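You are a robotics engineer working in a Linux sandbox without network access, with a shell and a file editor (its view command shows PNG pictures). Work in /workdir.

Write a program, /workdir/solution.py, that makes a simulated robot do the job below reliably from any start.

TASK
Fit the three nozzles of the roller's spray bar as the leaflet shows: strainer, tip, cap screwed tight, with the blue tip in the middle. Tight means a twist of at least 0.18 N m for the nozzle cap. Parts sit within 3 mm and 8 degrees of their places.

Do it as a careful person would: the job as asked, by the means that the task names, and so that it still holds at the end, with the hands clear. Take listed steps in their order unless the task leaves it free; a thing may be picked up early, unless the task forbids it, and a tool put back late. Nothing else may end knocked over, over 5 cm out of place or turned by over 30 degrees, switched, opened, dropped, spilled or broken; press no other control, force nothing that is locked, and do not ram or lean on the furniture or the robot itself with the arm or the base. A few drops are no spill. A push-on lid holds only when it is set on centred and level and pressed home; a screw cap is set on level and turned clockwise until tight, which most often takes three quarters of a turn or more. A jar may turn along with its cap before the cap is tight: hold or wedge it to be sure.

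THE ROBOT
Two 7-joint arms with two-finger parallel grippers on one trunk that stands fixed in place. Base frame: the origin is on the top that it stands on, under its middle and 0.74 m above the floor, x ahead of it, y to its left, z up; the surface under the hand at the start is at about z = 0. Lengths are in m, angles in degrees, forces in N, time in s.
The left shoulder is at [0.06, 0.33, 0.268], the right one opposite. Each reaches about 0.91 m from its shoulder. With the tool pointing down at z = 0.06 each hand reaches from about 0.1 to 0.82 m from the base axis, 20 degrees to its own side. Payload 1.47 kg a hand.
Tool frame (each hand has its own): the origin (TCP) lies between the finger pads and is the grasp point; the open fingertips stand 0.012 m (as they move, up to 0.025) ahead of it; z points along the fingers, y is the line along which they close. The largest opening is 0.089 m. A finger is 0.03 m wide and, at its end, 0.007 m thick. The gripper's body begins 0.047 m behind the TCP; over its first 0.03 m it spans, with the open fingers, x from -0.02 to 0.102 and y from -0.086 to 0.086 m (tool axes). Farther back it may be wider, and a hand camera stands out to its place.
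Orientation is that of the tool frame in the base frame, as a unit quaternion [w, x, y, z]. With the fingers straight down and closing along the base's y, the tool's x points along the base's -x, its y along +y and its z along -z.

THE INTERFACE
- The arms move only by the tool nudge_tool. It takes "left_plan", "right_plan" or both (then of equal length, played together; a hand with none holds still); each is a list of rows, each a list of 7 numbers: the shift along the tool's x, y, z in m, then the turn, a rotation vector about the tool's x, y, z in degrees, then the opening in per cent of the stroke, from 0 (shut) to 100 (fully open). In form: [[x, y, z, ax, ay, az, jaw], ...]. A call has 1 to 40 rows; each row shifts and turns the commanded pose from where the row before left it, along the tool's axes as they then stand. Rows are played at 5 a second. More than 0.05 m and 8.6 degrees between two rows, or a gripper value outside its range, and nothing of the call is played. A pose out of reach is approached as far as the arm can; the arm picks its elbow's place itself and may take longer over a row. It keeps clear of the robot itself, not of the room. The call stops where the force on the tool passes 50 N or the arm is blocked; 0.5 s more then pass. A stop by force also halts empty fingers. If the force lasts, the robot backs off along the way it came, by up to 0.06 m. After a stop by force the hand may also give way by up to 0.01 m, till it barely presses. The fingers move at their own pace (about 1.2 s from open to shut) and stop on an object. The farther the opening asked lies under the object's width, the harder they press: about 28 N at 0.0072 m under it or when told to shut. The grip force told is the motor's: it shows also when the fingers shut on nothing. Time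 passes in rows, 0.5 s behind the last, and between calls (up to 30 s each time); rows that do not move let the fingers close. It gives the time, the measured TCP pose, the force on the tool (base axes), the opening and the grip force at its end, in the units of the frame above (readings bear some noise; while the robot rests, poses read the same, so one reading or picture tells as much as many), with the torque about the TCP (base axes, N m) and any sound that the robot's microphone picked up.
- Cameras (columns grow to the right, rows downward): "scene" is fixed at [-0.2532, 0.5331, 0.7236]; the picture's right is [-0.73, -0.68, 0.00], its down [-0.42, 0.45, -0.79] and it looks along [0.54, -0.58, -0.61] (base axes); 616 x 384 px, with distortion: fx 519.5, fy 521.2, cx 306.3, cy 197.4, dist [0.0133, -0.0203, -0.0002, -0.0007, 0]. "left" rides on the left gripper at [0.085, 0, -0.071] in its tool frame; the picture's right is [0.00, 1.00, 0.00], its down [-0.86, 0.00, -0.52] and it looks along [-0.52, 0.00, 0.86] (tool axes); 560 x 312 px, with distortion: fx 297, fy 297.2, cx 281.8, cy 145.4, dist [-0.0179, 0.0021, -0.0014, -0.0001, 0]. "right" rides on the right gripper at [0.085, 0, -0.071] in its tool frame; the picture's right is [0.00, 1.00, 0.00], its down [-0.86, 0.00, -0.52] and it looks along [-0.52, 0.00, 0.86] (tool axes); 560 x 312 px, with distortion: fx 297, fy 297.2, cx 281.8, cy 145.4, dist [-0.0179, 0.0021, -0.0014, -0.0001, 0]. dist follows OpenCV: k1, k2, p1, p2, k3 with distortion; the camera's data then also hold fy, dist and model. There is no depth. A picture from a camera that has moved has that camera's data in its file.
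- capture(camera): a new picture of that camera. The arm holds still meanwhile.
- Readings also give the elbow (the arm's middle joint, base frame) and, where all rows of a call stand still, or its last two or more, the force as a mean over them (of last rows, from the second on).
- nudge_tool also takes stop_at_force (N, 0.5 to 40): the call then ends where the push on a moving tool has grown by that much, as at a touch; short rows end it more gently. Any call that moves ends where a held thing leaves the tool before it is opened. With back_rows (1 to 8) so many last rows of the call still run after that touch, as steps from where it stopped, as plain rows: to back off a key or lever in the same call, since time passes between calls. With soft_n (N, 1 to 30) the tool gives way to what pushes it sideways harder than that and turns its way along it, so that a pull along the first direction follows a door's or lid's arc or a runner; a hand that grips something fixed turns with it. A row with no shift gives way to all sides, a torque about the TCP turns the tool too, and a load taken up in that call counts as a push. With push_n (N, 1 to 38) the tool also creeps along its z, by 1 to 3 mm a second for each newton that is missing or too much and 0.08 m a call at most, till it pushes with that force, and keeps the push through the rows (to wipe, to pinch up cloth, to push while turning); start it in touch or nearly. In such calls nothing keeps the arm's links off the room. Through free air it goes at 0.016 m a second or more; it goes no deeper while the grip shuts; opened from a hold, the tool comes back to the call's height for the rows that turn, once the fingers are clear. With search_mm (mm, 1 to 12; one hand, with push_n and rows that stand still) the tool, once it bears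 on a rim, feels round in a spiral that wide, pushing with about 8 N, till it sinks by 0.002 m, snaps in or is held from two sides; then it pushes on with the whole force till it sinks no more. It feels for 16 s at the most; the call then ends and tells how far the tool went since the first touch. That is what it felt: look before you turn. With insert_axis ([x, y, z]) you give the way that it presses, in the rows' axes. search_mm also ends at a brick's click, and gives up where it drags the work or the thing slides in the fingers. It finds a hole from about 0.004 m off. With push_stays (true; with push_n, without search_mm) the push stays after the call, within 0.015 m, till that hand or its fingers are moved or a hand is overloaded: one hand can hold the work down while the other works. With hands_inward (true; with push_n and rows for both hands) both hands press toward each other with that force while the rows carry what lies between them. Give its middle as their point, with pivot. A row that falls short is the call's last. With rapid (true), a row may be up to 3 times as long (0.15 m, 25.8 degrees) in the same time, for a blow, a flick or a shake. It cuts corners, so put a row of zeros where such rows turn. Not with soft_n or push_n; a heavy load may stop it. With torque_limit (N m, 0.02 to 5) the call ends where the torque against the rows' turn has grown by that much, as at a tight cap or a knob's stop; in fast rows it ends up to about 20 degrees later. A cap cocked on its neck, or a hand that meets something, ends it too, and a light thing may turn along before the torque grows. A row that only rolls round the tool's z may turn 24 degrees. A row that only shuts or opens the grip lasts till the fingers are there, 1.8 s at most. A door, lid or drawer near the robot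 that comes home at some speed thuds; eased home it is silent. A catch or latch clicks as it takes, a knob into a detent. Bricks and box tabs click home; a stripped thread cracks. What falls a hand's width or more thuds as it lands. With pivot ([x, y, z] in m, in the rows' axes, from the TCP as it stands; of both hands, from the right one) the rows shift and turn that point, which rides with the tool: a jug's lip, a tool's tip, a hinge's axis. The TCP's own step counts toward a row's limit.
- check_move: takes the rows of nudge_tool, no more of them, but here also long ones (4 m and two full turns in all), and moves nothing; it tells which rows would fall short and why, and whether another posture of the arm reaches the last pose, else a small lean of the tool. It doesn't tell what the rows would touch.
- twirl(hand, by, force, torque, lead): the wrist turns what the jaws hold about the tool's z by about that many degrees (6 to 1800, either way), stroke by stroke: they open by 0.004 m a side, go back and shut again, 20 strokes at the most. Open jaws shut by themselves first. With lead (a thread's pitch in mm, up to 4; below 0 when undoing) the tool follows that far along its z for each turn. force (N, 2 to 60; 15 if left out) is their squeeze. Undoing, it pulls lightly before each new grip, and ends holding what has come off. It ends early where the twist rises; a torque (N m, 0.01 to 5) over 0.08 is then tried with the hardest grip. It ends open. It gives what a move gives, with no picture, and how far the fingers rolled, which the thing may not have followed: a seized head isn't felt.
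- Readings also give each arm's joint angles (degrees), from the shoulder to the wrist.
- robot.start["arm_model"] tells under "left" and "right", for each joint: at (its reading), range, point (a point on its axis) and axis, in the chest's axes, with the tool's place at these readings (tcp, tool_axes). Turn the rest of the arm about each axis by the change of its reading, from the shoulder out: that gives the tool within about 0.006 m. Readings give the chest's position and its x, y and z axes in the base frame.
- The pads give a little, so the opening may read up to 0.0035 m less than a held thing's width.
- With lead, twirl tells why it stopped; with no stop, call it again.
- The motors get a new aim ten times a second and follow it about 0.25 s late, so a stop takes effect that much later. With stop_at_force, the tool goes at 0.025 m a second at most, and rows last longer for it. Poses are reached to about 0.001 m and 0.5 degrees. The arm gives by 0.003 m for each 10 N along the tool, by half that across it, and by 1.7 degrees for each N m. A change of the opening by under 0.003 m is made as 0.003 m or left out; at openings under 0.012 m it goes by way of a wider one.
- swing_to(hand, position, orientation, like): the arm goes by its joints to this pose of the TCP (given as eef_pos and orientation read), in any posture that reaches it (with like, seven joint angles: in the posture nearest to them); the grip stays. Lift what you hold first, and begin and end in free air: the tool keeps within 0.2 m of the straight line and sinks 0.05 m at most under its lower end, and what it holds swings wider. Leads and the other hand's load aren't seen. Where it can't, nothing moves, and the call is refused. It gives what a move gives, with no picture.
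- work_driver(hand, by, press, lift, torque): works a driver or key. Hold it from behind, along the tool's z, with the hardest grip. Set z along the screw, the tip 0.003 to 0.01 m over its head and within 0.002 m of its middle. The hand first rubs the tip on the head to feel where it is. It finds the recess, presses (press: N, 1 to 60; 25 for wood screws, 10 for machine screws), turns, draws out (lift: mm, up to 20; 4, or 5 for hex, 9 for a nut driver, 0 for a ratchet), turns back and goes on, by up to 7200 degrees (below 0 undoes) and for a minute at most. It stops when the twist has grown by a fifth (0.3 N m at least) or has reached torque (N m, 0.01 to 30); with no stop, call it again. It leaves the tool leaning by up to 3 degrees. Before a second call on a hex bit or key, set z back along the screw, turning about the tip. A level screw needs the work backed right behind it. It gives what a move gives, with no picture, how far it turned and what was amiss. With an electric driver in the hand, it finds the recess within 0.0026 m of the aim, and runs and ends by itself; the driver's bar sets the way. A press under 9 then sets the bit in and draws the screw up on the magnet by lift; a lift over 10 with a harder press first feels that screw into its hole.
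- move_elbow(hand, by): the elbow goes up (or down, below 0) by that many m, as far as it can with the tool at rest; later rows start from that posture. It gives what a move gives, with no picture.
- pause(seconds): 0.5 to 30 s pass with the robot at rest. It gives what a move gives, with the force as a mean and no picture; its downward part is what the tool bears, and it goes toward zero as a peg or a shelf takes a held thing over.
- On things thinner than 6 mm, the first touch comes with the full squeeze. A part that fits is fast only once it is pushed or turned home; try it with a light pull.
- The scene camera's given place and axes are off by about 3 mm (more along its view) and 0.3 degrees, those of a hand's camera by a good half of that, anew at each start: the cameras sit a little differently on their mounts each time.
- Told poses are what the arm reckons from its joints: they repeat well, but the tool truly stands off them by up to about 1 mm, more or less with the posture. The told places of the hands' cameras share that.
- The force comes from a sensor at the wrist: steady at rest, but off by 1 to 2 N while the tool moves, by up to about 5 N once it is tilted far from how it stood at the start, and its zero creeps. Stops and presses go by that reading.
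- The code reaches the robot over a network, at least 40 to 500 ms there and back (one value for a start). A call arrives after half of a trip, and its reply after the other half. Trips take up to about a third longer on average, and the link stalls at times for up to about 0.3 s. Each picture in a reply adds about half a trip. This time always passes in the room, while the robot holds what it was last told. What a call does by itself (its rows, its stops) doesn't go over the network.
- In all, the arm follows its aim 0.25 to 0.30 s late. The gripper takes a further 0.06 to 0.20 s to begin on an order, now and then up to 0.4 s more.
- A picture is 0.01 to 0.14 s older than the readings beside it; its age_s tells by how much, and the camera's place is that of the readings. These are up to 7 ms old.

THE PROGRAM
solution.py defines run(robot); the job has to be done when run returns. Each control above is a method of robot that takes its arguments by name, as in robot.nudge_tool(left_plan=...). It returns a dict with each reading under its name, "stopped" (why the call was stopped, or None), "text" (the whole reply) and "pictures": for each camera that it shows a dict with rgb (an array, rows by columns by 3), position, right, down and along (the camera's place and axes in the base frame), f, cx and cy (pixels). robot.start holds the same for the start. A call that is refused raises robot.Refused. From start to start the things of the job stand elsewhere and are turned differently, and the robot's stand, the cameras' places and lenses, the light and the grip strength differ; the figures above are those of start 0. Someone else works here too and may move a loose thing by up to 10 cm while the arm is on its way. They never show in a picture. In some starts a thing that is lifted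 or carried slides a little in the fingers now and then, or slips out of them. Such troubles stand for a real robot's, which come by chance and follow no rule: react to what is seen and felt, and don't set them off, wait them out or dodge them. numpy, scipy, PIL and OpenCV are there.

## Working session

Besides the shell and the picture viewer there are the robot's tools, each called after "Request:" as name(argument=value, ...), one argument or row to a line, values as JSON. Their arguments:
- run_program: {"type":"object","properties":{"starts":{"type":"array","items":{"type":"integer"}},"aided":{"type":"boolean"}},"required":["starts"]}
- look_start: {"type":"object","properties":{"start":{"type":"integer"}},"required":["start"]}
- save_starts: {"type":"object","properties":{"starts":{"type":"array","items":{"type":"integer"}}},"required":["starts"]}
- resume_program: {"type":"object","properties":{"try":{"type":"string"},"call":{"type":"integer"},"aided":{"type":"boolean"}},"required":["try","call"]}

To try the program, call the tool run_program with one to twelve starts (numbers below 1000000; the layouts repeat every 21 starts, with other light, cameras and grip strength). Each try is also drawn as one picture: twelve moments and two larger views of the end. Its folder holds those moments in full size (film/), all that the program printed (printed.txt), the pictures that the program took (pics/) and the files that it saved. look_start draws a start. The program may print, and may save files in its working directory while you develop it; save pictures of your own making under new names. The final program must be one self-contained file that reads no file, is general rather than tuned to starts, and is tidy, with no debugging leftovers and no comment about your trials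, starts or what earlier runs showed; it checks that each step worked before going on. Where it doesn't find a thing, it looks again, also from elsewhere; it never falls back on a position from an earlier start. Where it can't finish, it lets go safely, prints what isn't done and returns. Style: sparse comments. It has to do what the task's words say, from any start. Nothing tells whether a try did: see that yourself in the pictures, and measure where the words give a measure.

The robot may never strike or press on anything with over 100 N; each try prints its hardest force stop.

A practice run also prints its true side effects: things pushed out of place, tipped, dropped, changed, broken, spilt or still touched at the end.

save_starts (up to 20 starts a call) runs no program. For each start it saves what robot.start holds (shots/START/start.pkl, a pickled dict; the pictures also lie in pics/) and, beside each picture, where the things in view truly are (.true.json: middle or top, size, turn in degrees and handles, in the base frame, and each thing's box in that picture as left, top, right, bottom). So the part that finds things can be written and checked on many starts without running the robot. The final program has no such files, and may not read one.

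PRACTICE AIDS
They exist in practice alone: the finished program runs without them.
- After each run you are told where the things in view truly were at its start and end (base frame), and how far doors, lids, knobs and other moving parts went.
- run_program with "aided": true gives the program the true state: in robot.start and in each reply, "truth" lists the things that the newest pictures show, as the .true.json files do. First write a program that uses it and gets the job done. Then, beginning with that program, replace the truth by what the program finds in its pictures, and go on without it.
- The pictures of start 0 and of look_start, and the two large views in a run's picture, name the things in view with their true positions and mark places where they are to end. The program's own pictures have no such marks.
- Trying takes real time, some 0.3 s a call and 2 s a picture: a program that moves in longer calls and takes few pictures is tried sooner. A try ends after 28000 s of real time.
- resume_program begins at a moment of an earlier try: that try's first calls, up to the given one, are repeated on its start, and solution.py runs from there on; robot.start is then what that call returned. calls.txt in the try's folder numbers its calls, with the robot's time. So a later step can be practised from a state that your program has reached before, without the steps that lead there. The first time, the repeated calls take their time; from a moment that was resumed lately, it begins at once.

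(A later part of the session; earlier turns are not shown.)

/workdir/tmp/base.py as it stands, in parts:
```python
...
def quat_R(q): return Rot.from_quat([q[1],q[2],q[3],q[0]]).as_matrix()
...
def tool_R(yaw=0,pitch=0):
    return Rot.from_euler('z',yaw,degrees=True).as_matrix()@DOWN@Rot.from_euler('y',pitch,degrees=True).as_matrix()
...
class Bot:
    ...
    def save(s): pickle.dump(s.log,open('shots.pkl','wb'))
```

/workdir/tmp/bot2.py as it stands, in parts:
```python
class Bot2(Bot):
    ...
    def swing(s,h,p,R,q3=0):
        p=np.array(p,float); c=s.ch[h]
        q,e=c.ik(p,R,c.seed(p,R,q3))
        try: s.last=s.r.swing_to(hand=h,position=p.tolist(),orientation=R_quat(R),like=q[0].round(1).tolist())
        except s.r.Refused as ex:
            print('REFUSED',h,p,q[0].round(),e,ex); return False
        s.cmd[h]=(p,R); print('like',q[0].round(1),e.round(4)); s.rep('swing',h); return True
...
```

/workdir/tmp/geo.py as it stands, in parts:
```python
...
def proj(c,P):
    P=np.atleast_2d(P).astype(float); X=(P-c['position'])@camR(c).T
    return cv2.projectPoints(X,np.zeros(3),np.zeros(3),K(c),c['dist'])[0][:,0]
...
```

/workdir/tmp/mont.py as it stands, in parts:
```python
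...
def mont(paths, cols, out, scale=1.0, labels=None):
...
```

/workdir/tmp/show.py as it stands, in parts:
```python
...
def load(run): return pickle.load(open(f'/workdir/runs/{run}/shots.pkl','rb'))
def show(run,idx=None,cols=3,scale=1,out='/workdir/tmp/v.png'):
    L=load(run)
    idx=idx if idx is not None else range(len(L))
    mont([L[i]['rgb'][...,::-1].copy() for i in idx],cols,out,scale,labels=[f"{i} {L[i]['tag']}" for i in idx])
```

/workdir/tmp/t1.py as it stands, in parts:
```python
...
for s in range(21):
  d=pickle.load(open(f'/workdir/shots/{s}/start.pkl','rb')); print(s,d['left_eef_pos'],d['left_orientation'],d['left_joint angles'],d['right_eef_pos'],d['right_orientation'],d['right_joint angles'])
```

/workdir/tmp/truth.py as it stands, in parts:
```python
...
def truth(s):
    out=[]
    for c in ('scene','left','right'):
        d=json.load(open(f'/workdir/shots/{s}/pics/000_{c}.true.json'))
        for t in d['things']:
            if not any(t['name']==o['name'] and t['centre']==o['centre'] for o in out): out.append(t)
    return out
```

```bash
cd /workdir; ls; ls tmp runs; cat tmp/base.py tmp/kin.py tmp/bot2.py
```

```text
pics
runs
shots
solution.py
start0
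tmp
runs:
002_start1
004_start0
005_start0
006_start0
007_start0
008_start0
009_start0
010_start0
011_start0
012_start0
013_start0

tmp:
base.py
bot2.py
e1.py
e2.py
e3.py
e4.py
e5.py
e6.py
e7.py
geo.py
kin.py
m0.png
m1.png
mont.py
s0.png
show.py
t1.py
t2.py
truth.py
v.png
v0.png
v1.png
import numpy as np, cv2, pickle, json
from scipy.spatial.transform import Rotation as Rot

def quat_R(q): return Rot.from_quat([q[1],q[2],q[3],q[0]]).as_matrix()
def R_quat(R):
    q=Rot.from_matrix(R).as_quat(); return [float(q[3]),float(q[0]),float(q[1]),float(q[2])]
DOWN=np.diag([-1.,1.,-1.])
def tool_R(yaw=0,pitch=0):
    return Rot.from_euler('z',yaw,degrees=True).as_matrix()@DOWN@Rot.from_euler('y',pitch,degrees=True).as_matrix()
CAM=np.array([0.085,0,-0.071]); ALONG=np.array([-0.517,0,0.856])
class Bot:
    def __init__(s,robot):
        s.r=robot; s.last=robot.start; s.jaw={'left':100,'right':100}; s.n=0; s.log=[]
    def pose(s,h): return np.array(s.last[h+'_eef_pos']),quat_R(s.last[h+'_orientation'])
    def rows(s,h,p,R,jaw=None,step=0.045,ang=8.0,start=None):
        p0,R0=start or s.pose(h)
        jaw=s.jaw[h] if jaw is None else jaw
        rv=Rot.from_matrix(R0.T@R).as_rotvec()
        n=int(max(1,np.ceil(np.linalg.norm(p-p0)/step),np.ceil(np.degrees(np.linalg.norm(rv))/ang)))
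        out=[]
        for i in range(n):
            Ri=R0@Rot.from_rotvec(rv*i/n).as_matrix()
            out.append([*map(float,Ri.T@(p-p0)/n),*map(float,np.degrees(rv)/n),float(jaw)])
        return out
    def play(s,h,rows,**k):
        s.last=s.r.nudge_tool(**{h+'_plan':rows},**k); s.jaw[h]=rows[-1][6]
        return s.last
    def go(s,h,p,R,jaw=None,step=0.045,ang=8.0,**k):
        p=np.array(p,float)
        rows=s.rows(h,p,R,jaw,step,ang)
        for i in range(0,len(rows),40): s.play(h,rows[i:i+40],**k)
        q,Q=s.pose(h)
        print('go',h,np.round(p,4),'err mm',np.round((q-p)*1e3,1),'deg %.2f'%np.degrees(Rot.from_matrix(Q.T@R).magnitude()),s.last['stopped'],'t',s.last['clock'],'F',s.last[h+'_contact_force'],'w',s.last[h+'_gripper_width'],s.last[h+'_joint angles'],list(s.last.get('pictures',{})))
    def look(s,h,target,dist,yaw,pitch,**k):
        R=tool_R(yaw,pitch); p=np.array(target)-R@ALONG*dist-R@CAM
        s.go(h,p,R,**k)
    def snap(s,c,tag=''):
        r=s.r.capture(camera=c); 
        d=dict(r['pictures'][c]); d['tag']=tag; d['cam']=c
        d['state']={k:v for k,v in r.items() if k not in('pictures','text')}
        s.log.append(d); return d
    def save(s): pickle.dump(s.log,open('shots.pkl','wb'))
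def rodrigues(axis, angle):
    K=np.array([[0,-axis[2],axis[1]],[axis[2],0,-axis[0]],[-axis[1],axis[0],0]])
    return np.eye(3)+np.sin(angle)[:,None,None]*K+(1-np.cos(angle))[:,None,None]*(K@K)
class Chain:
    def __init__(s,model,chest):
        s.at=np.array(model['at']); s.range=np.array(model['range'])
        s.point=np.array(model['point'])+chest
        ax=np.array(model['axis']); s.axis=ax/np.linalg.norm(ax,axis=1)[:,None]
        s.tcp=np.array(model['tcp'])+chest
        s.R=Rot.from_matrix(np.array(model['tool_axes']).T).as_matrix()
    def fk(s,q):
        q=np.atleast_2d(q); n=len(q)
        R=np.tile(np.eye(3),(n,1,1)); t=np.zeros((n,3)); P=[];A=[]
        for j in range(7):
            P.append(R@s.point[j]+t); A.append(R@s.axis[j])
            R=R@rodrigues(s.axis[j],np.radians(q[:,j]-s.at[j]))
            t=P[-1]-R@s.point[j]
        return R@s.tcp+t,R@s.R,np.stack(P,1),np.stack(A,1)
    def ik(s,p,R,q0,iters=40):
        q=np.array(np.atleast_2d(q0),float)
        free=[0,1,3,4,5,6]
        for _ in range(iters):
            x,X,P,A=s.fk(q)
            e=np.concatenate([p-x,0.25*Rot.from_matrix(R@X.transpose(0,2,1)).as_rotvec()],1)
            J=np.concatenate([np.cross(A,x[:,None]-P),0.25*A],2)[:,free]
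            dq=np.linalg.solve(J@J.transpose(0,2,1)+1e-4*np.eye(6),(J@e[...,None]))[...,0]
            q[:,free]+=np.degrees(dq*np.minimum(1,0.4/np.abs(dq).max(1,keepdims=True).clip(1e-9)))
        q=np.where(q<-180,q+360,q); q=np.where(q>181,q-360,q)
        return q,np.linalg.norm(e,axis=1)
    def seed(s,p,R,q3=0):
        w=p-R[:,2]*0.25-s.point[0]
        az=np.degrees(np.arctan2(w[1],w[0]))*s.axis[0][2]
        q=np.array([az,0,q3,120,0,60,0.])
        X=s.fk(q)[1][0]
        d=X.T@R; q[6]=np.degrees(np.arctan2(d[1,0]-d[0,1],d[0,0]+d[1,1]))*np.sign(s.axis[6]@s.R[:,2])
        return q
class Bot2(Bot):
    def __init__(s,robot):
        super().__init__(robot)
        s.cmd={h:Bot.pose(s,h) for h in ('left','right')}
        s.ch={h:Chain(robot.start['arm_model'][h],np.array(robot.start['chest position'])) for h in ('left','right')}
    def rep(s,what,h):
        p,R=s.cmd[h]; q,Q=s.pose(h); L=s.last
        x=s.ch[h].fk(L[h+'_joint angles'])[0][0]
        print(what,h,np.round(p,4),'err',np.round((q-p)*1e3,1),'deg %.2f'%np.degrees(Rot.from_matrix(Q.T@R).magnitude()),'t',L['clock'],'F',L[h+'_contact_force'],'M',L[h+'_moment'],'w',L[h+'_gripper_width'],L[h+'_grasp_force'],L[h+'_joint angles'],L['stopped'] or '', L.get('sound',''))
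    def go(s,h,p,R=None,jaw=None,step=0.045,ang=8.0,hold=0,**k):
        p=np.array(p,float); R=s.cmd[h][1] if R is None else R
        rows=s.rows(h,p,R,jaw,step,ang,start=s.cmd[h]); rows+=[[0,0,0,0,0,0,rows[-1][6]]]*hold
        for i in range(0,len(rows),40):
            s.play(h,rows[i:i+40],**k)
            if s.last['stopped']: break
        p0=s.cmd[h][0]
        if s.last['stopped']:
            d=(p-p0)/max(1e-9,np.linalg.norm(p-p0)); p=p0+d*((s.pose(h)[0]-p0)@d)
        s.cmd[h]=(p,R); s.rep('go',h)
    def grip(s,h,w):
        s.play(h,[[0,0,0,0,0,0,w/0.089*100]]); s.rep('grip',h)
    def swing(s,h,p,R,q3=0):
        p=np.array(p,float); c=s.ch[h]
        q,e=c.ik(p,R,c.seed(p,R,q3))
        try: s.last=s.r.swing_to(hand=h,position=p.tolist(),orientation=R_quat(R),like=q[0].round(1).tolist())
        except s.r.Refused as ex:
            print('REFUSED',h,p,q[0].round(),e,ex); return False
        s.cmd[h]=(p,R); print('like',q[0].round(1),e.round(4)); s.rep('swing',h); return True
    def lookpose(s,target,dist,yaw,pitch):
        R=tool_R(yaw,pitch); return np.array(target)-R@ALONG*dist-R@CAM,R
    def look(s,h,target,dist,yaw,pitch,swing=False):
        p,R=s.lookpose(target,dist,yaw,pitch)
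        return s.swing(h,p,R) if swing else s.go(h,p,R,hold=2)
    def snap(s,c,tag=''):
        d=super().snap(c,tag); d['state']={k:v for k,v in s.last.items() if k not in('pictures','text')}; return d
    def check(s,h,p,R):
        r=s.r.check_move(**{h+'_plan':s.rows(h,np.array(p),R,step=3,ang=400,start=s.cmd[h])}); print('check',h,p,{k:v for k,v in r.items()})
```

```bash
cd /workdir; cat tmp/geo.py tmp/show.py tmp/mont.py tmp/truth.py; cat tmp/e7.py
```

```text
import numpy as np, cv2, pickle
from show import load
from mont import mont
def camR(c):
    M=np.array([c['right'],c['down'],c['along']]); u,_,v=np.linalg.svd(M); return u@v
def K(c): return np.array([[c['f'],0,c['cx']],[0,c['fy'],c['cy']],[0,0,1]])
def proj(c,P):
    P=np.atleast_2d(P).astype(float); X=(P-c['position'])@camR(c).T
    return cv2.projectPoints(X,np.zeros(3),np.zeros(3),K(c),c['dist'])[0][:,0]
def ray(c,uv):
    n=cv2.undistortPoints(np.array(uv,float).reshape(-1,1,2),K(c),c['dist'])[:,0]
    d=np.c_[n,np.ones(len(n))]@camR(c); return d/np.linalg.norm(d,axis=1)[:,None]
def tri(obs):
    A=np.zeros((3,3));b=np.zeros(3)
    for c,uv in obs:
        d=ray(c,uv)[0]; M=np.eye(3)-np.outer(d,d); A+=M; b+=M@c['position']
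    X=np.linalg.solve(A,b); return X,[np.round(np.linalg.norm(proj(c,X)[0]-uv),1) for c,uv in obs]
def plane(c,uv,z):
    d=ray(c,uv); return c['position']+d*((z-c['position'][2])/d[:,2])[:,None]
def ortho(c,z,x0,x1,y0,y1,res):
    X,Y=np.meshgrid(np.arange(x1,x0,-res),np.arange(y1,y0,-res),indexing='ij')
    uv=proj(c,np.c_[X.ravel(),Y.ravel(),np.full(X.size,z)]).astype(np.float32).reshape(*X.shape,2)
    return cv2.remap(c['rgb'],uv[...,0],uv[...,1],cv2.INTER_CUBIC)
def crop(c,P,half,scale):
    u,v=proj(c,P)[0]; u0,v0=int(round(u))-half,int(round(v))-half
    M=np.array([[scale,0,-u0*scale+(scale-1)/2],[0,scale,-v0*scale+(scale-1)/2]],float)
    im=cv2.warpAffine(c['rgb'][...,::-1].copy(),M,(2*half*scale,2*half*scale),flags=cv2.INTER_CUBIC)
    return im,(lambda Q:proj(c,Q)@M[:,:2].T+M[:,2])
def circle(cen,r,n=60):
    a=np.linspace(0,2*np.pi,n); return np.array(cen)+r*np.c_[np.cos(a),np.sin(a),0*a]
def draw(im,pts,col=(0,255,255)): cv2.polylines(im,[np.round(pts*16).astype(np.int32)],False,col,1,cv2.LINE_AA,4)
import sys,pickle,cv2
from mont import mont
def load(run): return pickle.load(open(f'/workdir/runs/{run}/shots.pkl','rb'))
def show(run,idx=None,cols=3,scale=1,out='/workdir/tmp/v.png'):
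    L=load(run)
    idx=idx if idx is not None else range(len(L))
    mont([L[i]['rgb'][...,::-1].copy() for i in idx],cols,out,scale,labels=[f"{i} {L[i]['tag']}" for i in idx])
import sys, cv2, numpy as np
def mont(paths, cols, out, scale=1.0, labels=None):
    ims=[cv2.imread(p) if isinstance(p,str) else p for p in paths]
    h=max(i.shape[0] for i in ims); w=max(i.shape[1] for i in ims)
    rows=(len(ims)+cols-1)//cols
    M=np.zeros((rows*h,cols*w,3),np.uint8)
    for k,i in enumerate(ims):
        i=i.copy()
        if labels: cv2.putText(i,str(labels[k]),(3,14),0,0.5,(0,0,255),2)
        M[k//cols*h:k//cols*h+i.shape[0],k%cols*w:k%cols*w+i.shape[1]]=i
    if scale!=1: M=cv2.resize(M,None,fx=scale,fy=scale,interpolation=cv2.INTER_CUBIC if scale>1 else cv2.INTER_AREA)
    cv2.imwrite(out,M)
import json,glob
def truth(s):
    out=[]
    for c in ('scene','left','right'):
        d=json.load(open(f'/workdir/shots/{s}/pics/000_{c}.true.json'))
        for t in d['things']:
            if not any(t['name']==o['name'] and t['centre']==o['centre'] for o in out): out.append(t)
    return out
def run(robot):
    b=Bot2(robot)
    P=np.array([0.3,0.2,0.25])
    b.swing('left',P,tool_R(-180,0))
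    b.look('right',P+[0,0,0.06],0.36,90,-59,True) or b.look('right',P+[0,0,0.06],0.36,-270,-59,True)
    b.snap('right','side')
    b.go('left',P,tool_R(-90,0),hold=2)
    for w in (0.089,0.05,0.021):
        b.grip('left',w); b.snap('right','back')
    b.go('left',P,tool_R(-180,0),hold=2);b.go('left',P,tool_R(-270,0),hold=2); b.snap('right','front')
    b.go('left',P+[0,0,-0.06],tool_R(-270,0),hold=2); b.snap('right','front')
    b.go('left',P+[0,0,-0.06],tool_R(-180,0),hold=2); b.snap('right','side')
    b.go('left',P+[0,-0.15,0.06],tool_R(-180,0),hold=2); b.snap('right','side')
    b.go('left',P+[0,-0.15,0.06],tool_R(-90,0),hold=2); b.grip('left',0.04); b.snap('right','back')
    b.save()
```

```bash
cd /workdir/tmp; python -c "
from show import *
show('013_start0',cols=3,scale=1.2)
"; cat ../runs/013_start0/printed.txt | cut -c1-220
```

```text
like [ 28.4 -41.2   0.  148.2   0.   73.   28.4] [0.]
swing left [0.3  0.2  0.25] err [-0.3  0.1  0.1] deg 0.16 t 4.0 F [0.3, -0.1, 0.0] M [0.01, 0.04, 0.0] w 0.0889 0.1 [28.3, -41.3, 0.2, 148.3, 0.0, 72.9, 28.3]  
like [ 22.1 -45.5   0.  153.5  63.8  62.2  84.8] [0.]
swing right [ 0.3    -0.0554  0.3455] err [ 0.2 -0.2  0.1] deg 0.26 t 9.2 F [-0.8, 0.2, 0.3] M [-0.06, -0.07, -0.12] w 0.0889 0.1 [21.3, -45.3, 0.3, 153.4, 64.2, 63.0, 84.4]  
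go left [0.3  0.2  0.25] err [-0.2  0.   0.1] deg 0.26 t 12.9 F [0.3, -0.3, 0.2] M [0.04, 0.04, 0.0] w 0.0889 0.0 [4.7, -43.6, 18.9, 147.7, 13.2, 74.9, 105.1]  
grip left [0.3  0.2  0.25] err [-0.2  0.   0. ] deg 0.26 t 13.8 F [0.1, -0.2, 0.2] M [0.03, 0.01, 0.0] w 0.0889 0.1 [4.7, -43.6, 18.9, 147.7, 13.2, 74.9, 105.0]  
grip left [0.3  0.2  0.25] err [-0.2  0.   0. ] deg 0.26 t 15.5 F [0.1, -0.3, 0.2] M [0.03, 0.01, 0.0] w 0.0499 0.1 [4.7, -43.6, 18.9, 147.7, 13.2, 74.9, 105.0]  
grip left [0.3  0.2  0.25] err [-0.2  0.   0. ] deg 0.26 t 17.1 F [0.0, -0.3, 0.0] M [0.04, 0.0, 0.0] w 0.0209 0.1 [4.7, -43.6, 18.9, 147.7, 13.2, 74.8, 105.0]  
go left [0.3  0.2  0.25] err [-0.3  0.4  0. ] deg 0.11 t 20.8 F [0.0, -0.1, 0.3] M [0.02, 0.0, 0.0] w 0.0209 0.1 [26.2, -41.3, 1.8, 148.3, 1.2, 72.9, 27.2]  
go left [0.3  0.2  0.25] err [ 0.   0.  -0.4] deg 0.26 t 24.2 F [0.1, -0.2, -0.1] M [0.02, 0.0, 0.0] w 0.0209 0.0 [49.7, -43.2, -17.0, 148.0, -11.8, 74.2, -49.7]  
go left [0.3  0.2  0.19] err [-0.4  0.1  0.1] deg 0.26 t 25.9 F [0.2, -0.2, 0.1] M [0.03, 0.01, 0.0] w 0.0209 0.1 [48.6, -40.8, -18.8, 156.5, -13.4, 63.3, -49.7]  
go left [0.3  0.2  0.19] err [-0.2  0.   0. ] deg 0.16 t 29.5 F [0.1, -0.2, 0.1] M [0.03, 0.01, 0.0] w 0.0209 0.1 [28.4, -38.6, 0.1, 156.7, 0.0, 61.8, 28.6]  
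go left [0.3  0.05 0.31] err [ 0.2 -0.   0.2] deg 0.00 t 31.8 F [0.3, -0.1, 0.0] M [0.01, 0.04, -0.01] w 0.0209 0.0 [33.3, -22.2, 13.4, 124.7, 5.1, 77.0, 44.6]  
go left [0.3  0.05 0.31] err [ 0.1 -0.1 -0.3] deg 0.20 t 35.4 F [0.3, -0.2, 0.3] M [0.03, 0.03, 0.0] w 0.0209 0.1 [18.8, -24.0, 25.1, 124.4, 10.2, 77.9, 129.8]  
grip left [0.3  0.05 0.31] err [ 0.1 -0.1 -0.3] deg 0.20 t 36.6 F [0.0, -0.1, 0.2] M [0.01, -0.01, -0.01] w 0.04 0.0 [18.8, -24.0, 25.1, 124.4, 10.2, 77.8, 129.8]  
```

View /workdir/tmp/v.png

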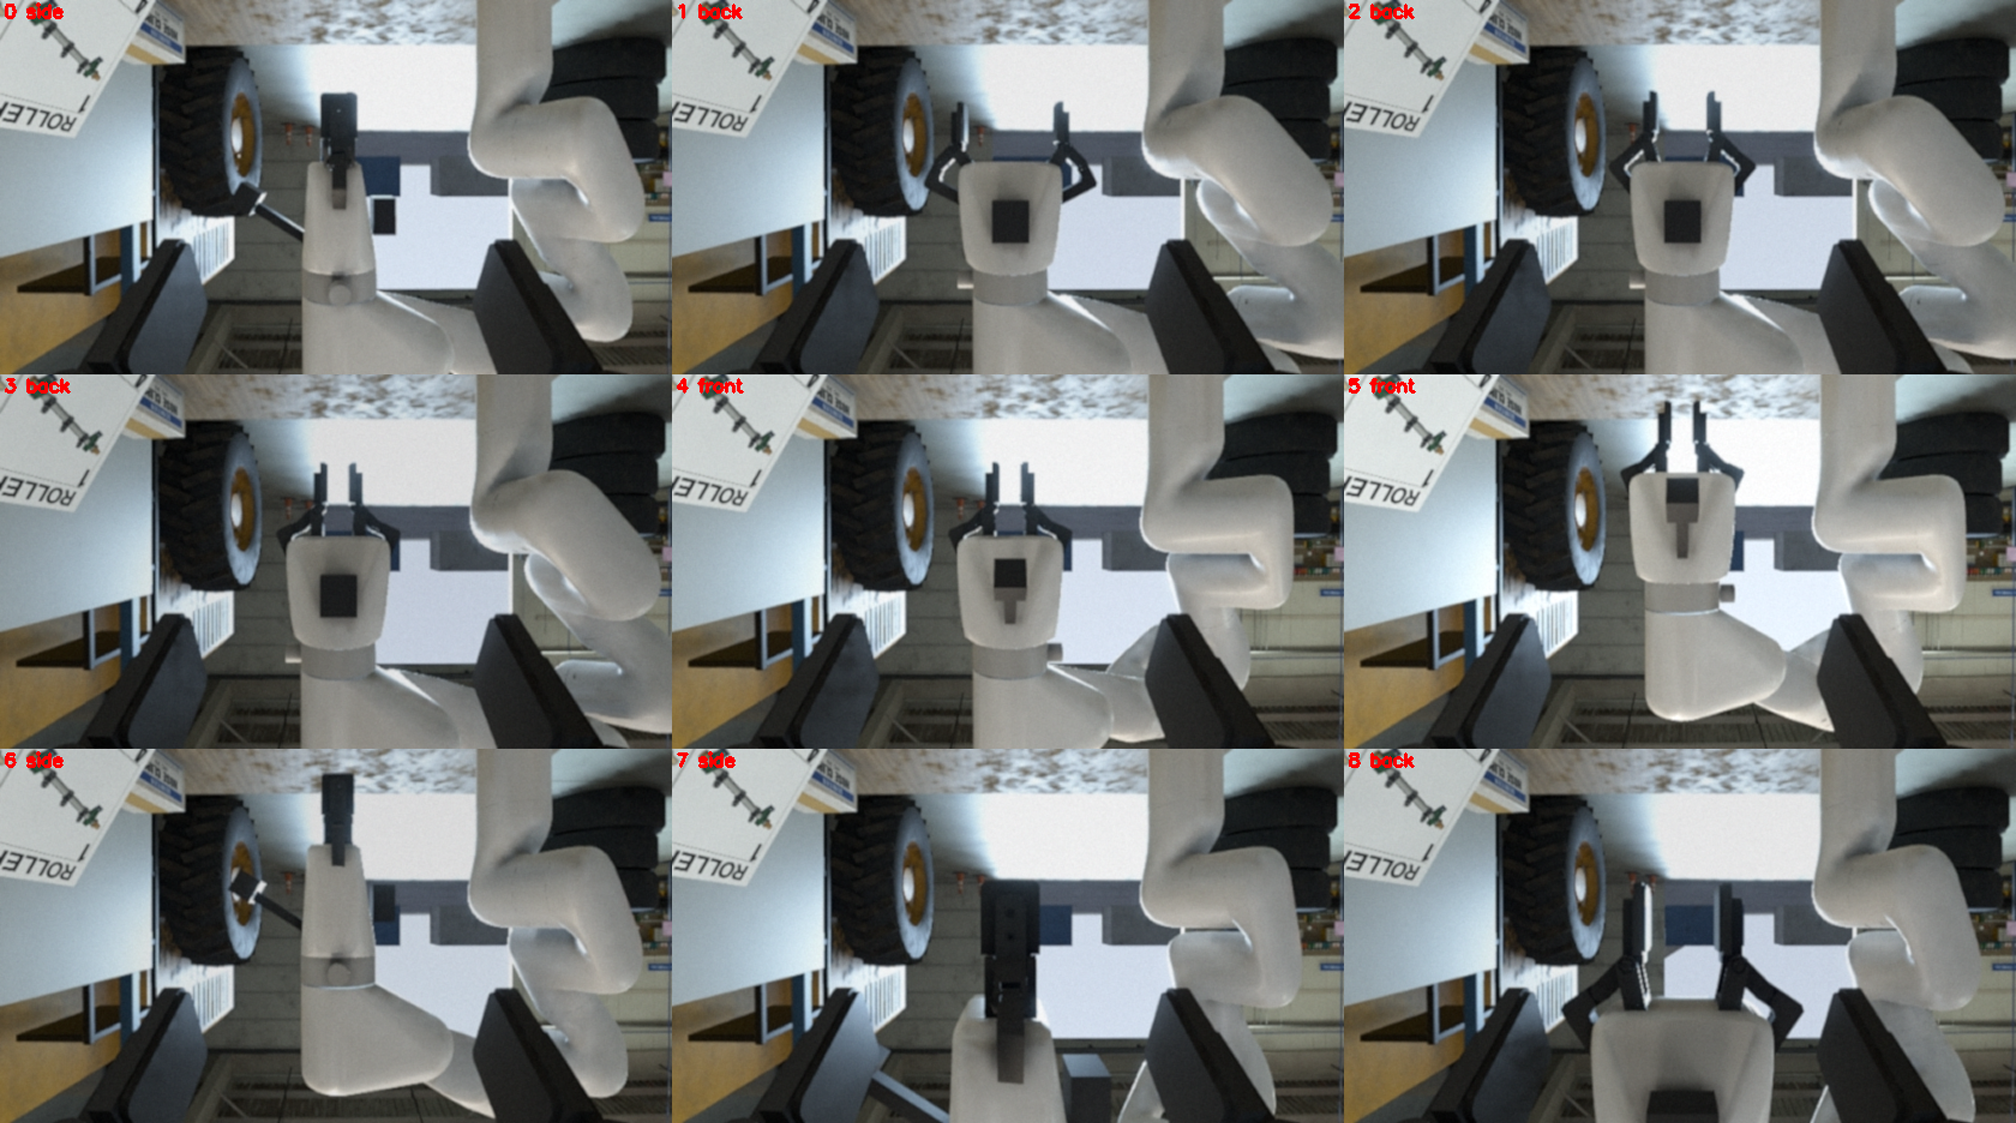

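```bash
cd /workdir/tmp; cat > g1.py <<'E'
from geo import *
from base import quat_R
L=load('013_start0')
ims=[]
for i,ax in ((0,0),(6,0),(1,1),(3,1),(4,1),(8,1)):
    c=L[i]; p=np.array(c['state']['left_eef_pos']); R=quat_R(c['state']['left_orientation'])
    a=np.arange(-0.14,0.14,0.0005); z=np.arange(-0.30,0.04,0.0005)
    A,Z=np.meshgrid(a,z)
    P=p+A.reshape(-1,1)*R[:,ax]+Z.reshape(-1,1)*R[:,2]
    uv=proj(c,P).astype(np.float32).reshape(*A.shape,2)
    im=cv2.remap(c['rgb'][...,::-1].copy(),uv[...,0],uv[...,1],cv2.INTER_CUBIC)
    im=(255*(im/255.)**0.6).astype(np.uint8)
    for k in range(-14,15,2):
        x=int((k*0.01+0.14)/0.0005); cv2.line(im,(x,0),(x,im.shape[0]),(0,255,255) if k else (0,0,255),1); cv2.putText(im,str(k),(x+2,30),0,0.4,(0,0,255),1)
    for k in range(-30,5,2):
        y=int((k*0.01+0.30)/0.0005); cv2.line(im,(0,y),(im.shape[1],y),(0,255,255) if k else (0,0,255),1); cv2.putText(im,str(k),(2,y-2),0,0.4,(0,0,255),1)
    ims.append(im)
mont(ims,3,'v.png')
E
python g1.py
```

```text
(no output)
```

View /workdir/tmp/v.png

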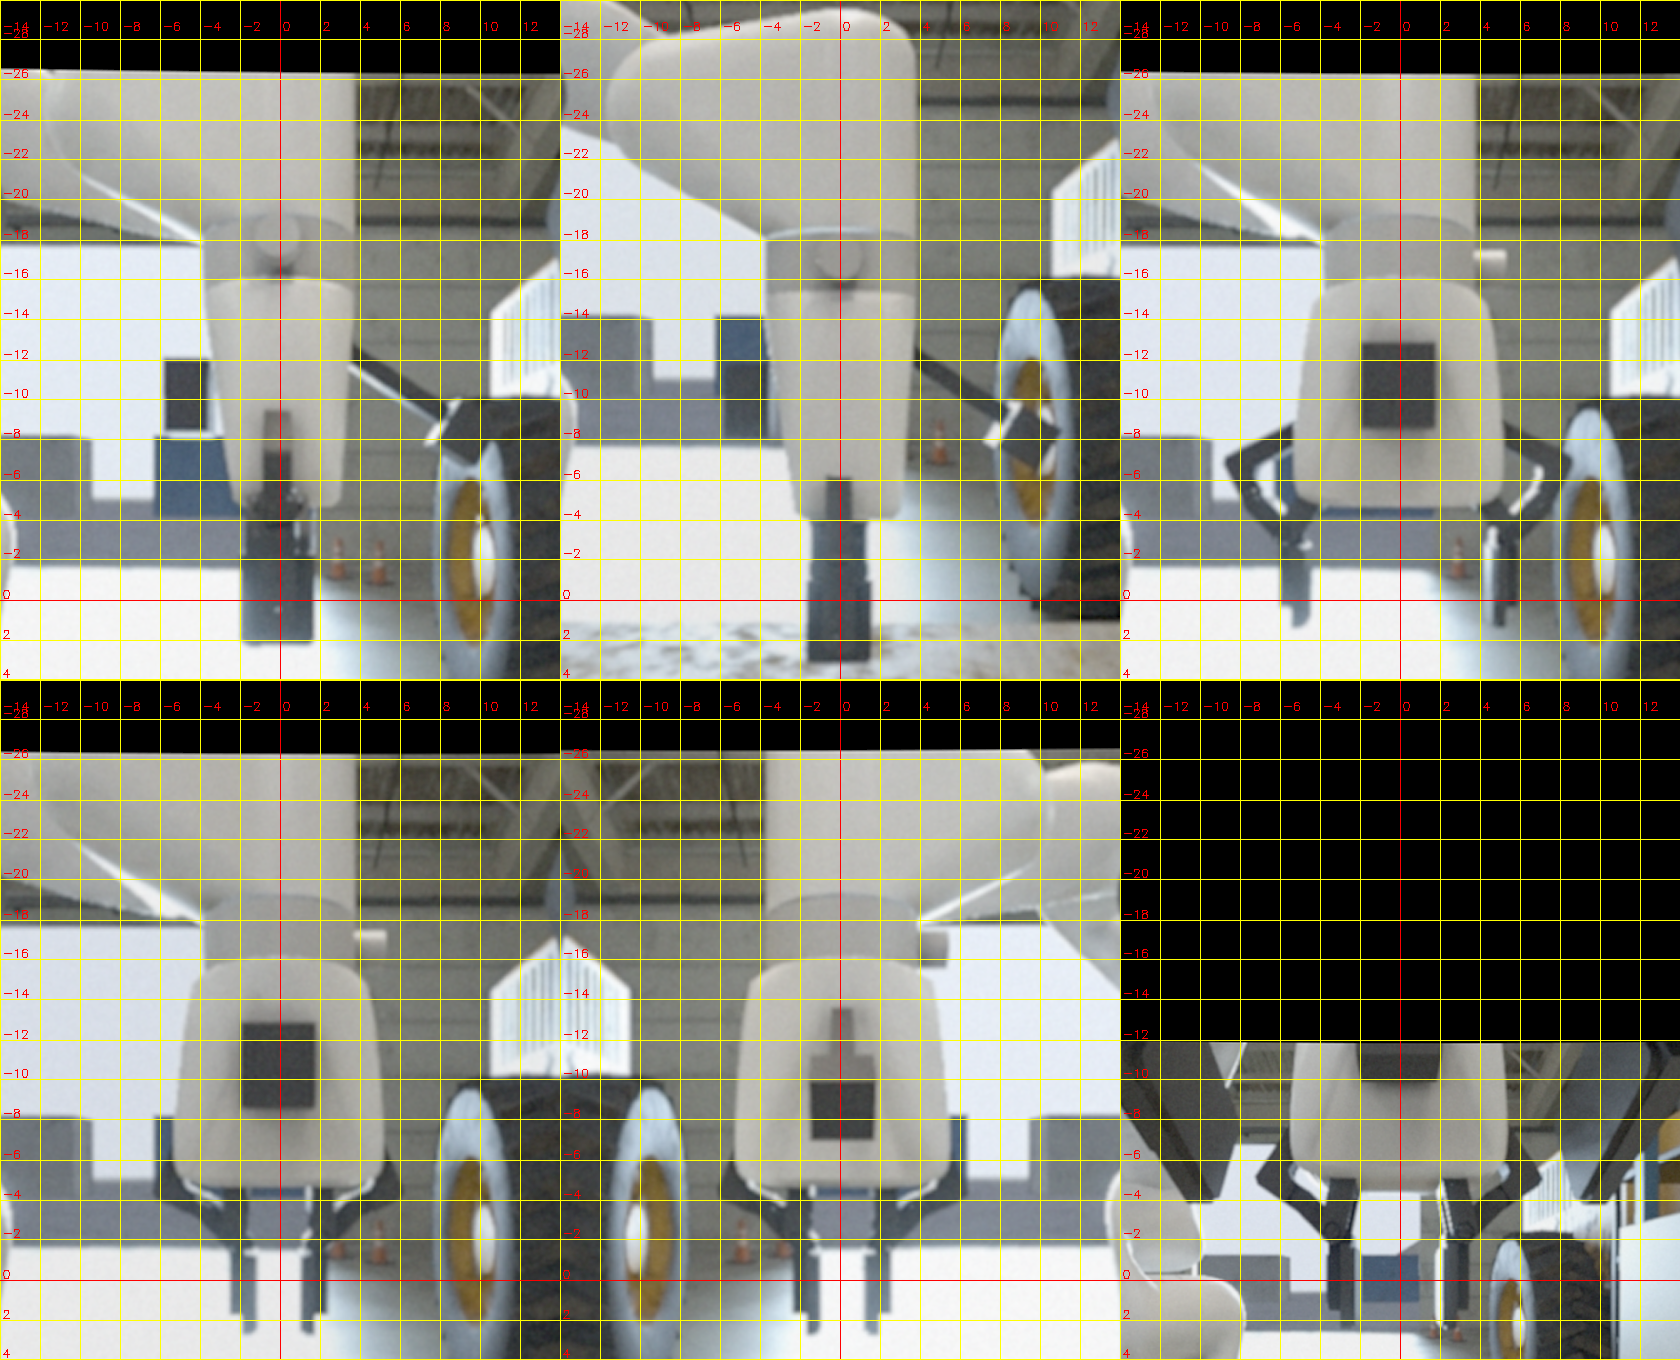

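```bash
cd /workdir; cat > tmp/e8.py <<'E'
def run(robot):
    b=Bot2(robot)
    b.swing('left',[0.2,0.45,0.3],tool_R(-180,0))
    b.swing('right',[0.25,-0.06,0.06],tool_R(-180,0)); print(b.last['text'][:600])
    b.swing('right',[0.33,-0.115,0.085],tool_R(-180,0)); print(b.last['text'][:600])
    b.swing('right',[0.25,-0.06,0.2],tool_R(-180,0))
    b.swing('right',[0.3,-0.45,0.2],tool_R(-180,0))
    b.swing('right',[0.3,-0.45,-0.01],tool_R(-180,0)); print(b.last['text'][:600])
    b.swing('right',[0.3,-0.45,0.2],tool_R(-180,0))
    b.swing('right',[0.56,-0.06,0.3],tool_R(-180,0))
    b.swing('right',[0.56,-0.06,0.1],tool_R(-180,0)); print(b.last['text'][:600])
    b.save()
E
cat tmp/base.py tmp/kin.py tmp/bot2.py tmp/e8.py > solution.py
cd tmp; python -c "
from truth import *
for t in truth(0): print(t)
"
```

```text
{'name': 'nozzle strainer', 'centre': [0.256, 0.1, 0.016], 'size': [0.021, 0.021, 0.031], 'yaw': -150.0, 'tilt': 0, 'foot_top_z': [0.0, 0.031], 'box': [255, 270, 267, 288]}
{'name': 'red spray tip', 'centre': [0.071, -0.175, 0.011], 'size': [0.021, 0.021, 0.021], 'yaw': -18.0, 'tilt': 0, 'foot_top_z': [0.0, 0.021], 'box': [423, 248, 430, 257]}
{'name': 'nozzle strainer', 'centre': [0.222, -0.09, 0.016], 'size': [0.021, 0.021, 0.031], 'yaw': -124.0, 'tilt': 0, 'foot_top_z': [0.0, 0.031], 'box': [337, 229, 347, 245]}
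{'name': 'blue spray tip', 'centre': [0.231, 0.029, 0.011], 'size': [0.021, 0.021, 0.021], 'yaw': 2.0, 'tilt': 0, 'foot_top_z': [0.0, 0.021], 'box': [292, 262, 304, 274]}
{'name': 'nozzle strainer', 'centre': [0.099, 0.126, 0.016], 'size': [0.021, 0.021, 0.031], 'yaw': -104.0, 'tilt': 0, 'foot_top_z': [0.0, 0.031], 'box': [313, 325, 323, 336]}
{'name': 'red spray tip', 'centre': [0.378, -0.306, 0.011], 'size': [0.021, 0.021, 0.021], 'yaw': -60.0, 'tilt': 0, 'foot_top_z': [0.0, 0.021], 'box': [345, 160, 354, 170]}
{'name': 'nozzle cap', 'centre': [0.383, 0.049, 0.009], 'size': [0.046, 0.033, 0.018], 'yaw': -75.0, 'tilt': 0, 'foot_top_z': [0.0, 0.019], 'box': [231, 227, 246, 242]}
{'name': 'nozzle cap', 'centre': [0.289, -0.013, 0.009], 'size': [0.046, 0.033, 0.018], 'yaw': 100.0, 'tilt': 0, 'foot_top_z': [0.0, 0.019], 'box': [283, 234, 300, 252]}
{'name': 'nozzle cap', 'centre': [0.158, -0.085, 0.009], 'size': [0.046, 0.033, 0.018], 'yaw': 57.0, 'tilt': 0, 'foot_top_z': [0.0, 0.019], 'box': [354, 248, 377, 266]}
{'name': 'spray bar leaflet', 'centre': [0.551, 0.056, 0.133], 'size': [0.42, 0.193, 0.265], 'yaw': -93.0, 'tilt': 0, 'foot_top_z': [0.0, 0.265], 'box': [44, 58, 285, 260]}
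{'name': 'hose clips box', 'centre': [0.665, 0.47, 0.045], 'size': [0.16, 0.11, 0.09], 'yaw': -84.0, 'tilt': 0, 'foot_top_z': [0.0, 0.09], 'box': [-9, 267, 1, 289]}
```

Request:
run_program(
  starts=[0],
)

```text
start 0: the program ran to its end; ended at 21 s after 9 calls; force stops 2, the hardest at 50 N; side effects: spray bar leaflet is still touched; picture: runs/014_start0/film.png
truly, at the start (base frame, m): nozzle strainer middle [0.256, 0.1, 0.016], turned -150.0 degrees; red spray tip middle [0.071, -0.175, 0.011], turned -18.0 degrees; nozzle strainer middle [0.222, -0.09, 0.016], turned -124.0 degrees; blue spray tip middle [0.231, 0.029, 0.011], turned 2.0 degrees; nozzle strainer middle [0.099, 0.126, 0.016], turned -104.0 degrees; red spray tip middle [0.378, -0.306, 0.011], turned -60.0 degrees; nozzle cap middle [0.383, 0.049, 0.009], turned -75.0 degrees; nozzle cap middle [0.289, -0.013, 0.009], turned 100.0 degrees; nozzle cap middle [0.158, -0.085, 0.009], turned 57.0 degrees; spray bar leaflet middle [0.551, 0.056, 0.133], turned -93.0 degrees; hose clips box middle [0.665, 0.47, 0.045], turned -84.0 degrees
truly, at the end (base frame, m): nozzle strainer middle [0.099, 0.126, 0.016], turned -104.0 degrees; nozzle cap middle [0.383, 0.049, 0.009], turned -75.0 degrees; spray bar leaflet middle [0.59, 0.049, 0.133], turned -87.0 degrees
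23 t 13.1 F [0.0, 0.2, 0.0] M [-0.04, 0.01, 0.01] w 0.0889 0.1 [-26.5, -40.5, -0.2, 156.1, -0.1, 64.3, -26.7]  
like [-26.5   0.7   0.  169.2  -0.   10.1 -26.5] [0.]
swing right [ 0.3  -0.45 -0.01] err [ 9.8 -5.6 22.7] deg 0.71 t 15.0 F [-0.8, -1.2, 5.0] M [-0.22, -0.05, -0.02] w 0.0889 0.0 [-25.6, -4.3, -1.2, 166.9, -1.0, 18.1, -25.9] stopped (right hand): the force on the tool passed its limit at 50 N (the readings are from after the stop); the commanded pose is now the measured one 
clock: 15.0
left_eef_pos: [0.2, 0.4499, 0.3001]
left_orientation: [0.001, 1.0, 0.0, 0.001]
left_contact_force: [0.2, -0.2, 0.4]
left_moment: [0.03, 0.03, 0.0]
left_gripper_width: 0.0889
left_grasp_force: 0.0
left_joint angles: [-40.2, -61.1, -0.3, 148.8, -0.1, 92.3, -40.4]
left_elbow: [-0.117, 0.181, 0.456]
right_eef_pos: [0.3098, -0.4556, 0.0127]
right_orientation: [-0.001, 1.0, 0.001, -0.006]
right_contact_force: [-0.8, -1.2, 5.0]
right_moment: [-0.22, -0.05, -0.02]
right_gripper_width: 0.0889
right_grasp_force: 0.0
right_joint angles: [-25.6, -4.3, -1.2, 166.9, -1.0, 18.1, -25.9]
right_elbo
like [-26.5 -40.4   0.  156.1  -0.   64.3 -26.5] [0.]
swing right [ 0.3  -0.45  0.2 ] err [0.5 0.3 0.5] deg 0.20 t 16.8 F [0.4, -0.2, 0.1] M [0.03, 0.08, 0.01] w 0.0889 0.0 [-26.3, -40.4, -0.1, 156.0, -0.2, 64.4, -26.3]  
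like [28.4 18.2  0.  81.8 -0.  80.  28.4] [0.]
swing right [ 0.56 -0.06  0.3 ] err [-0.5  0.7 -0.6] deg 0.26 t 19.1 F [0.1, -0.1, 0.0] M [0.01, 0.01, 0.0] w 0.0889 0.0 [27.6, 18.4, 1.1, 81.6, -0.4, 80.2, 28.7]  
like [ 28.4  26.8   0.  102.8  -0.   50.3  28.4] [0.]
swing right [ 0.56 -0.06  0.1 ] err [13.4  8.7 75.6] deg 1.04 t 20.5 F [-2.5, -1.7, 3.9] M [0.18, -0.14, 0.05] w 0.0891 0.2 [27.0, 23.7, 1.6, 94.6, -0.2, 60.8, 28.3] stopped (right hand): the force on the tool passed its limit at 50 N (the readings are from after the stop); the commanded pose is now the measured one 
clock: 20.5
left_eef_pos: [0.1999, 0.4499, 0.3002]
left_orientation: [0.001, 1.0, 0.0, 0.002]
left_contact_force: [0.1, -0.4, 0.2]
left_moment: [0.06, 0.0, 0.0]
left_gripper_width: 0.0889
left_grasp_force: 0.0
left_joint angles: [-40.2, -61.1, -0.3, 148.8, -0.1, 92.3, -40.4]
left_elbow: [-0.117, 0.181, 0.456]
right_eef_pos: [0.5734, -0.0513, 0.1756]
right_orientation: [-0.007, 1.0, 0.003, 0.005]
right_contact_force: [-2.5, -1.7, 3.9]
right_moment: [0.18, -0.14, 0.05]
right_gripper_width: 0.0891
right_grasp_force: 0.2
right_joint angles: [27.0, 23.7, 1.6, 94.6, -0.2, 60.8, 28.3]
right_elbow: [0
```

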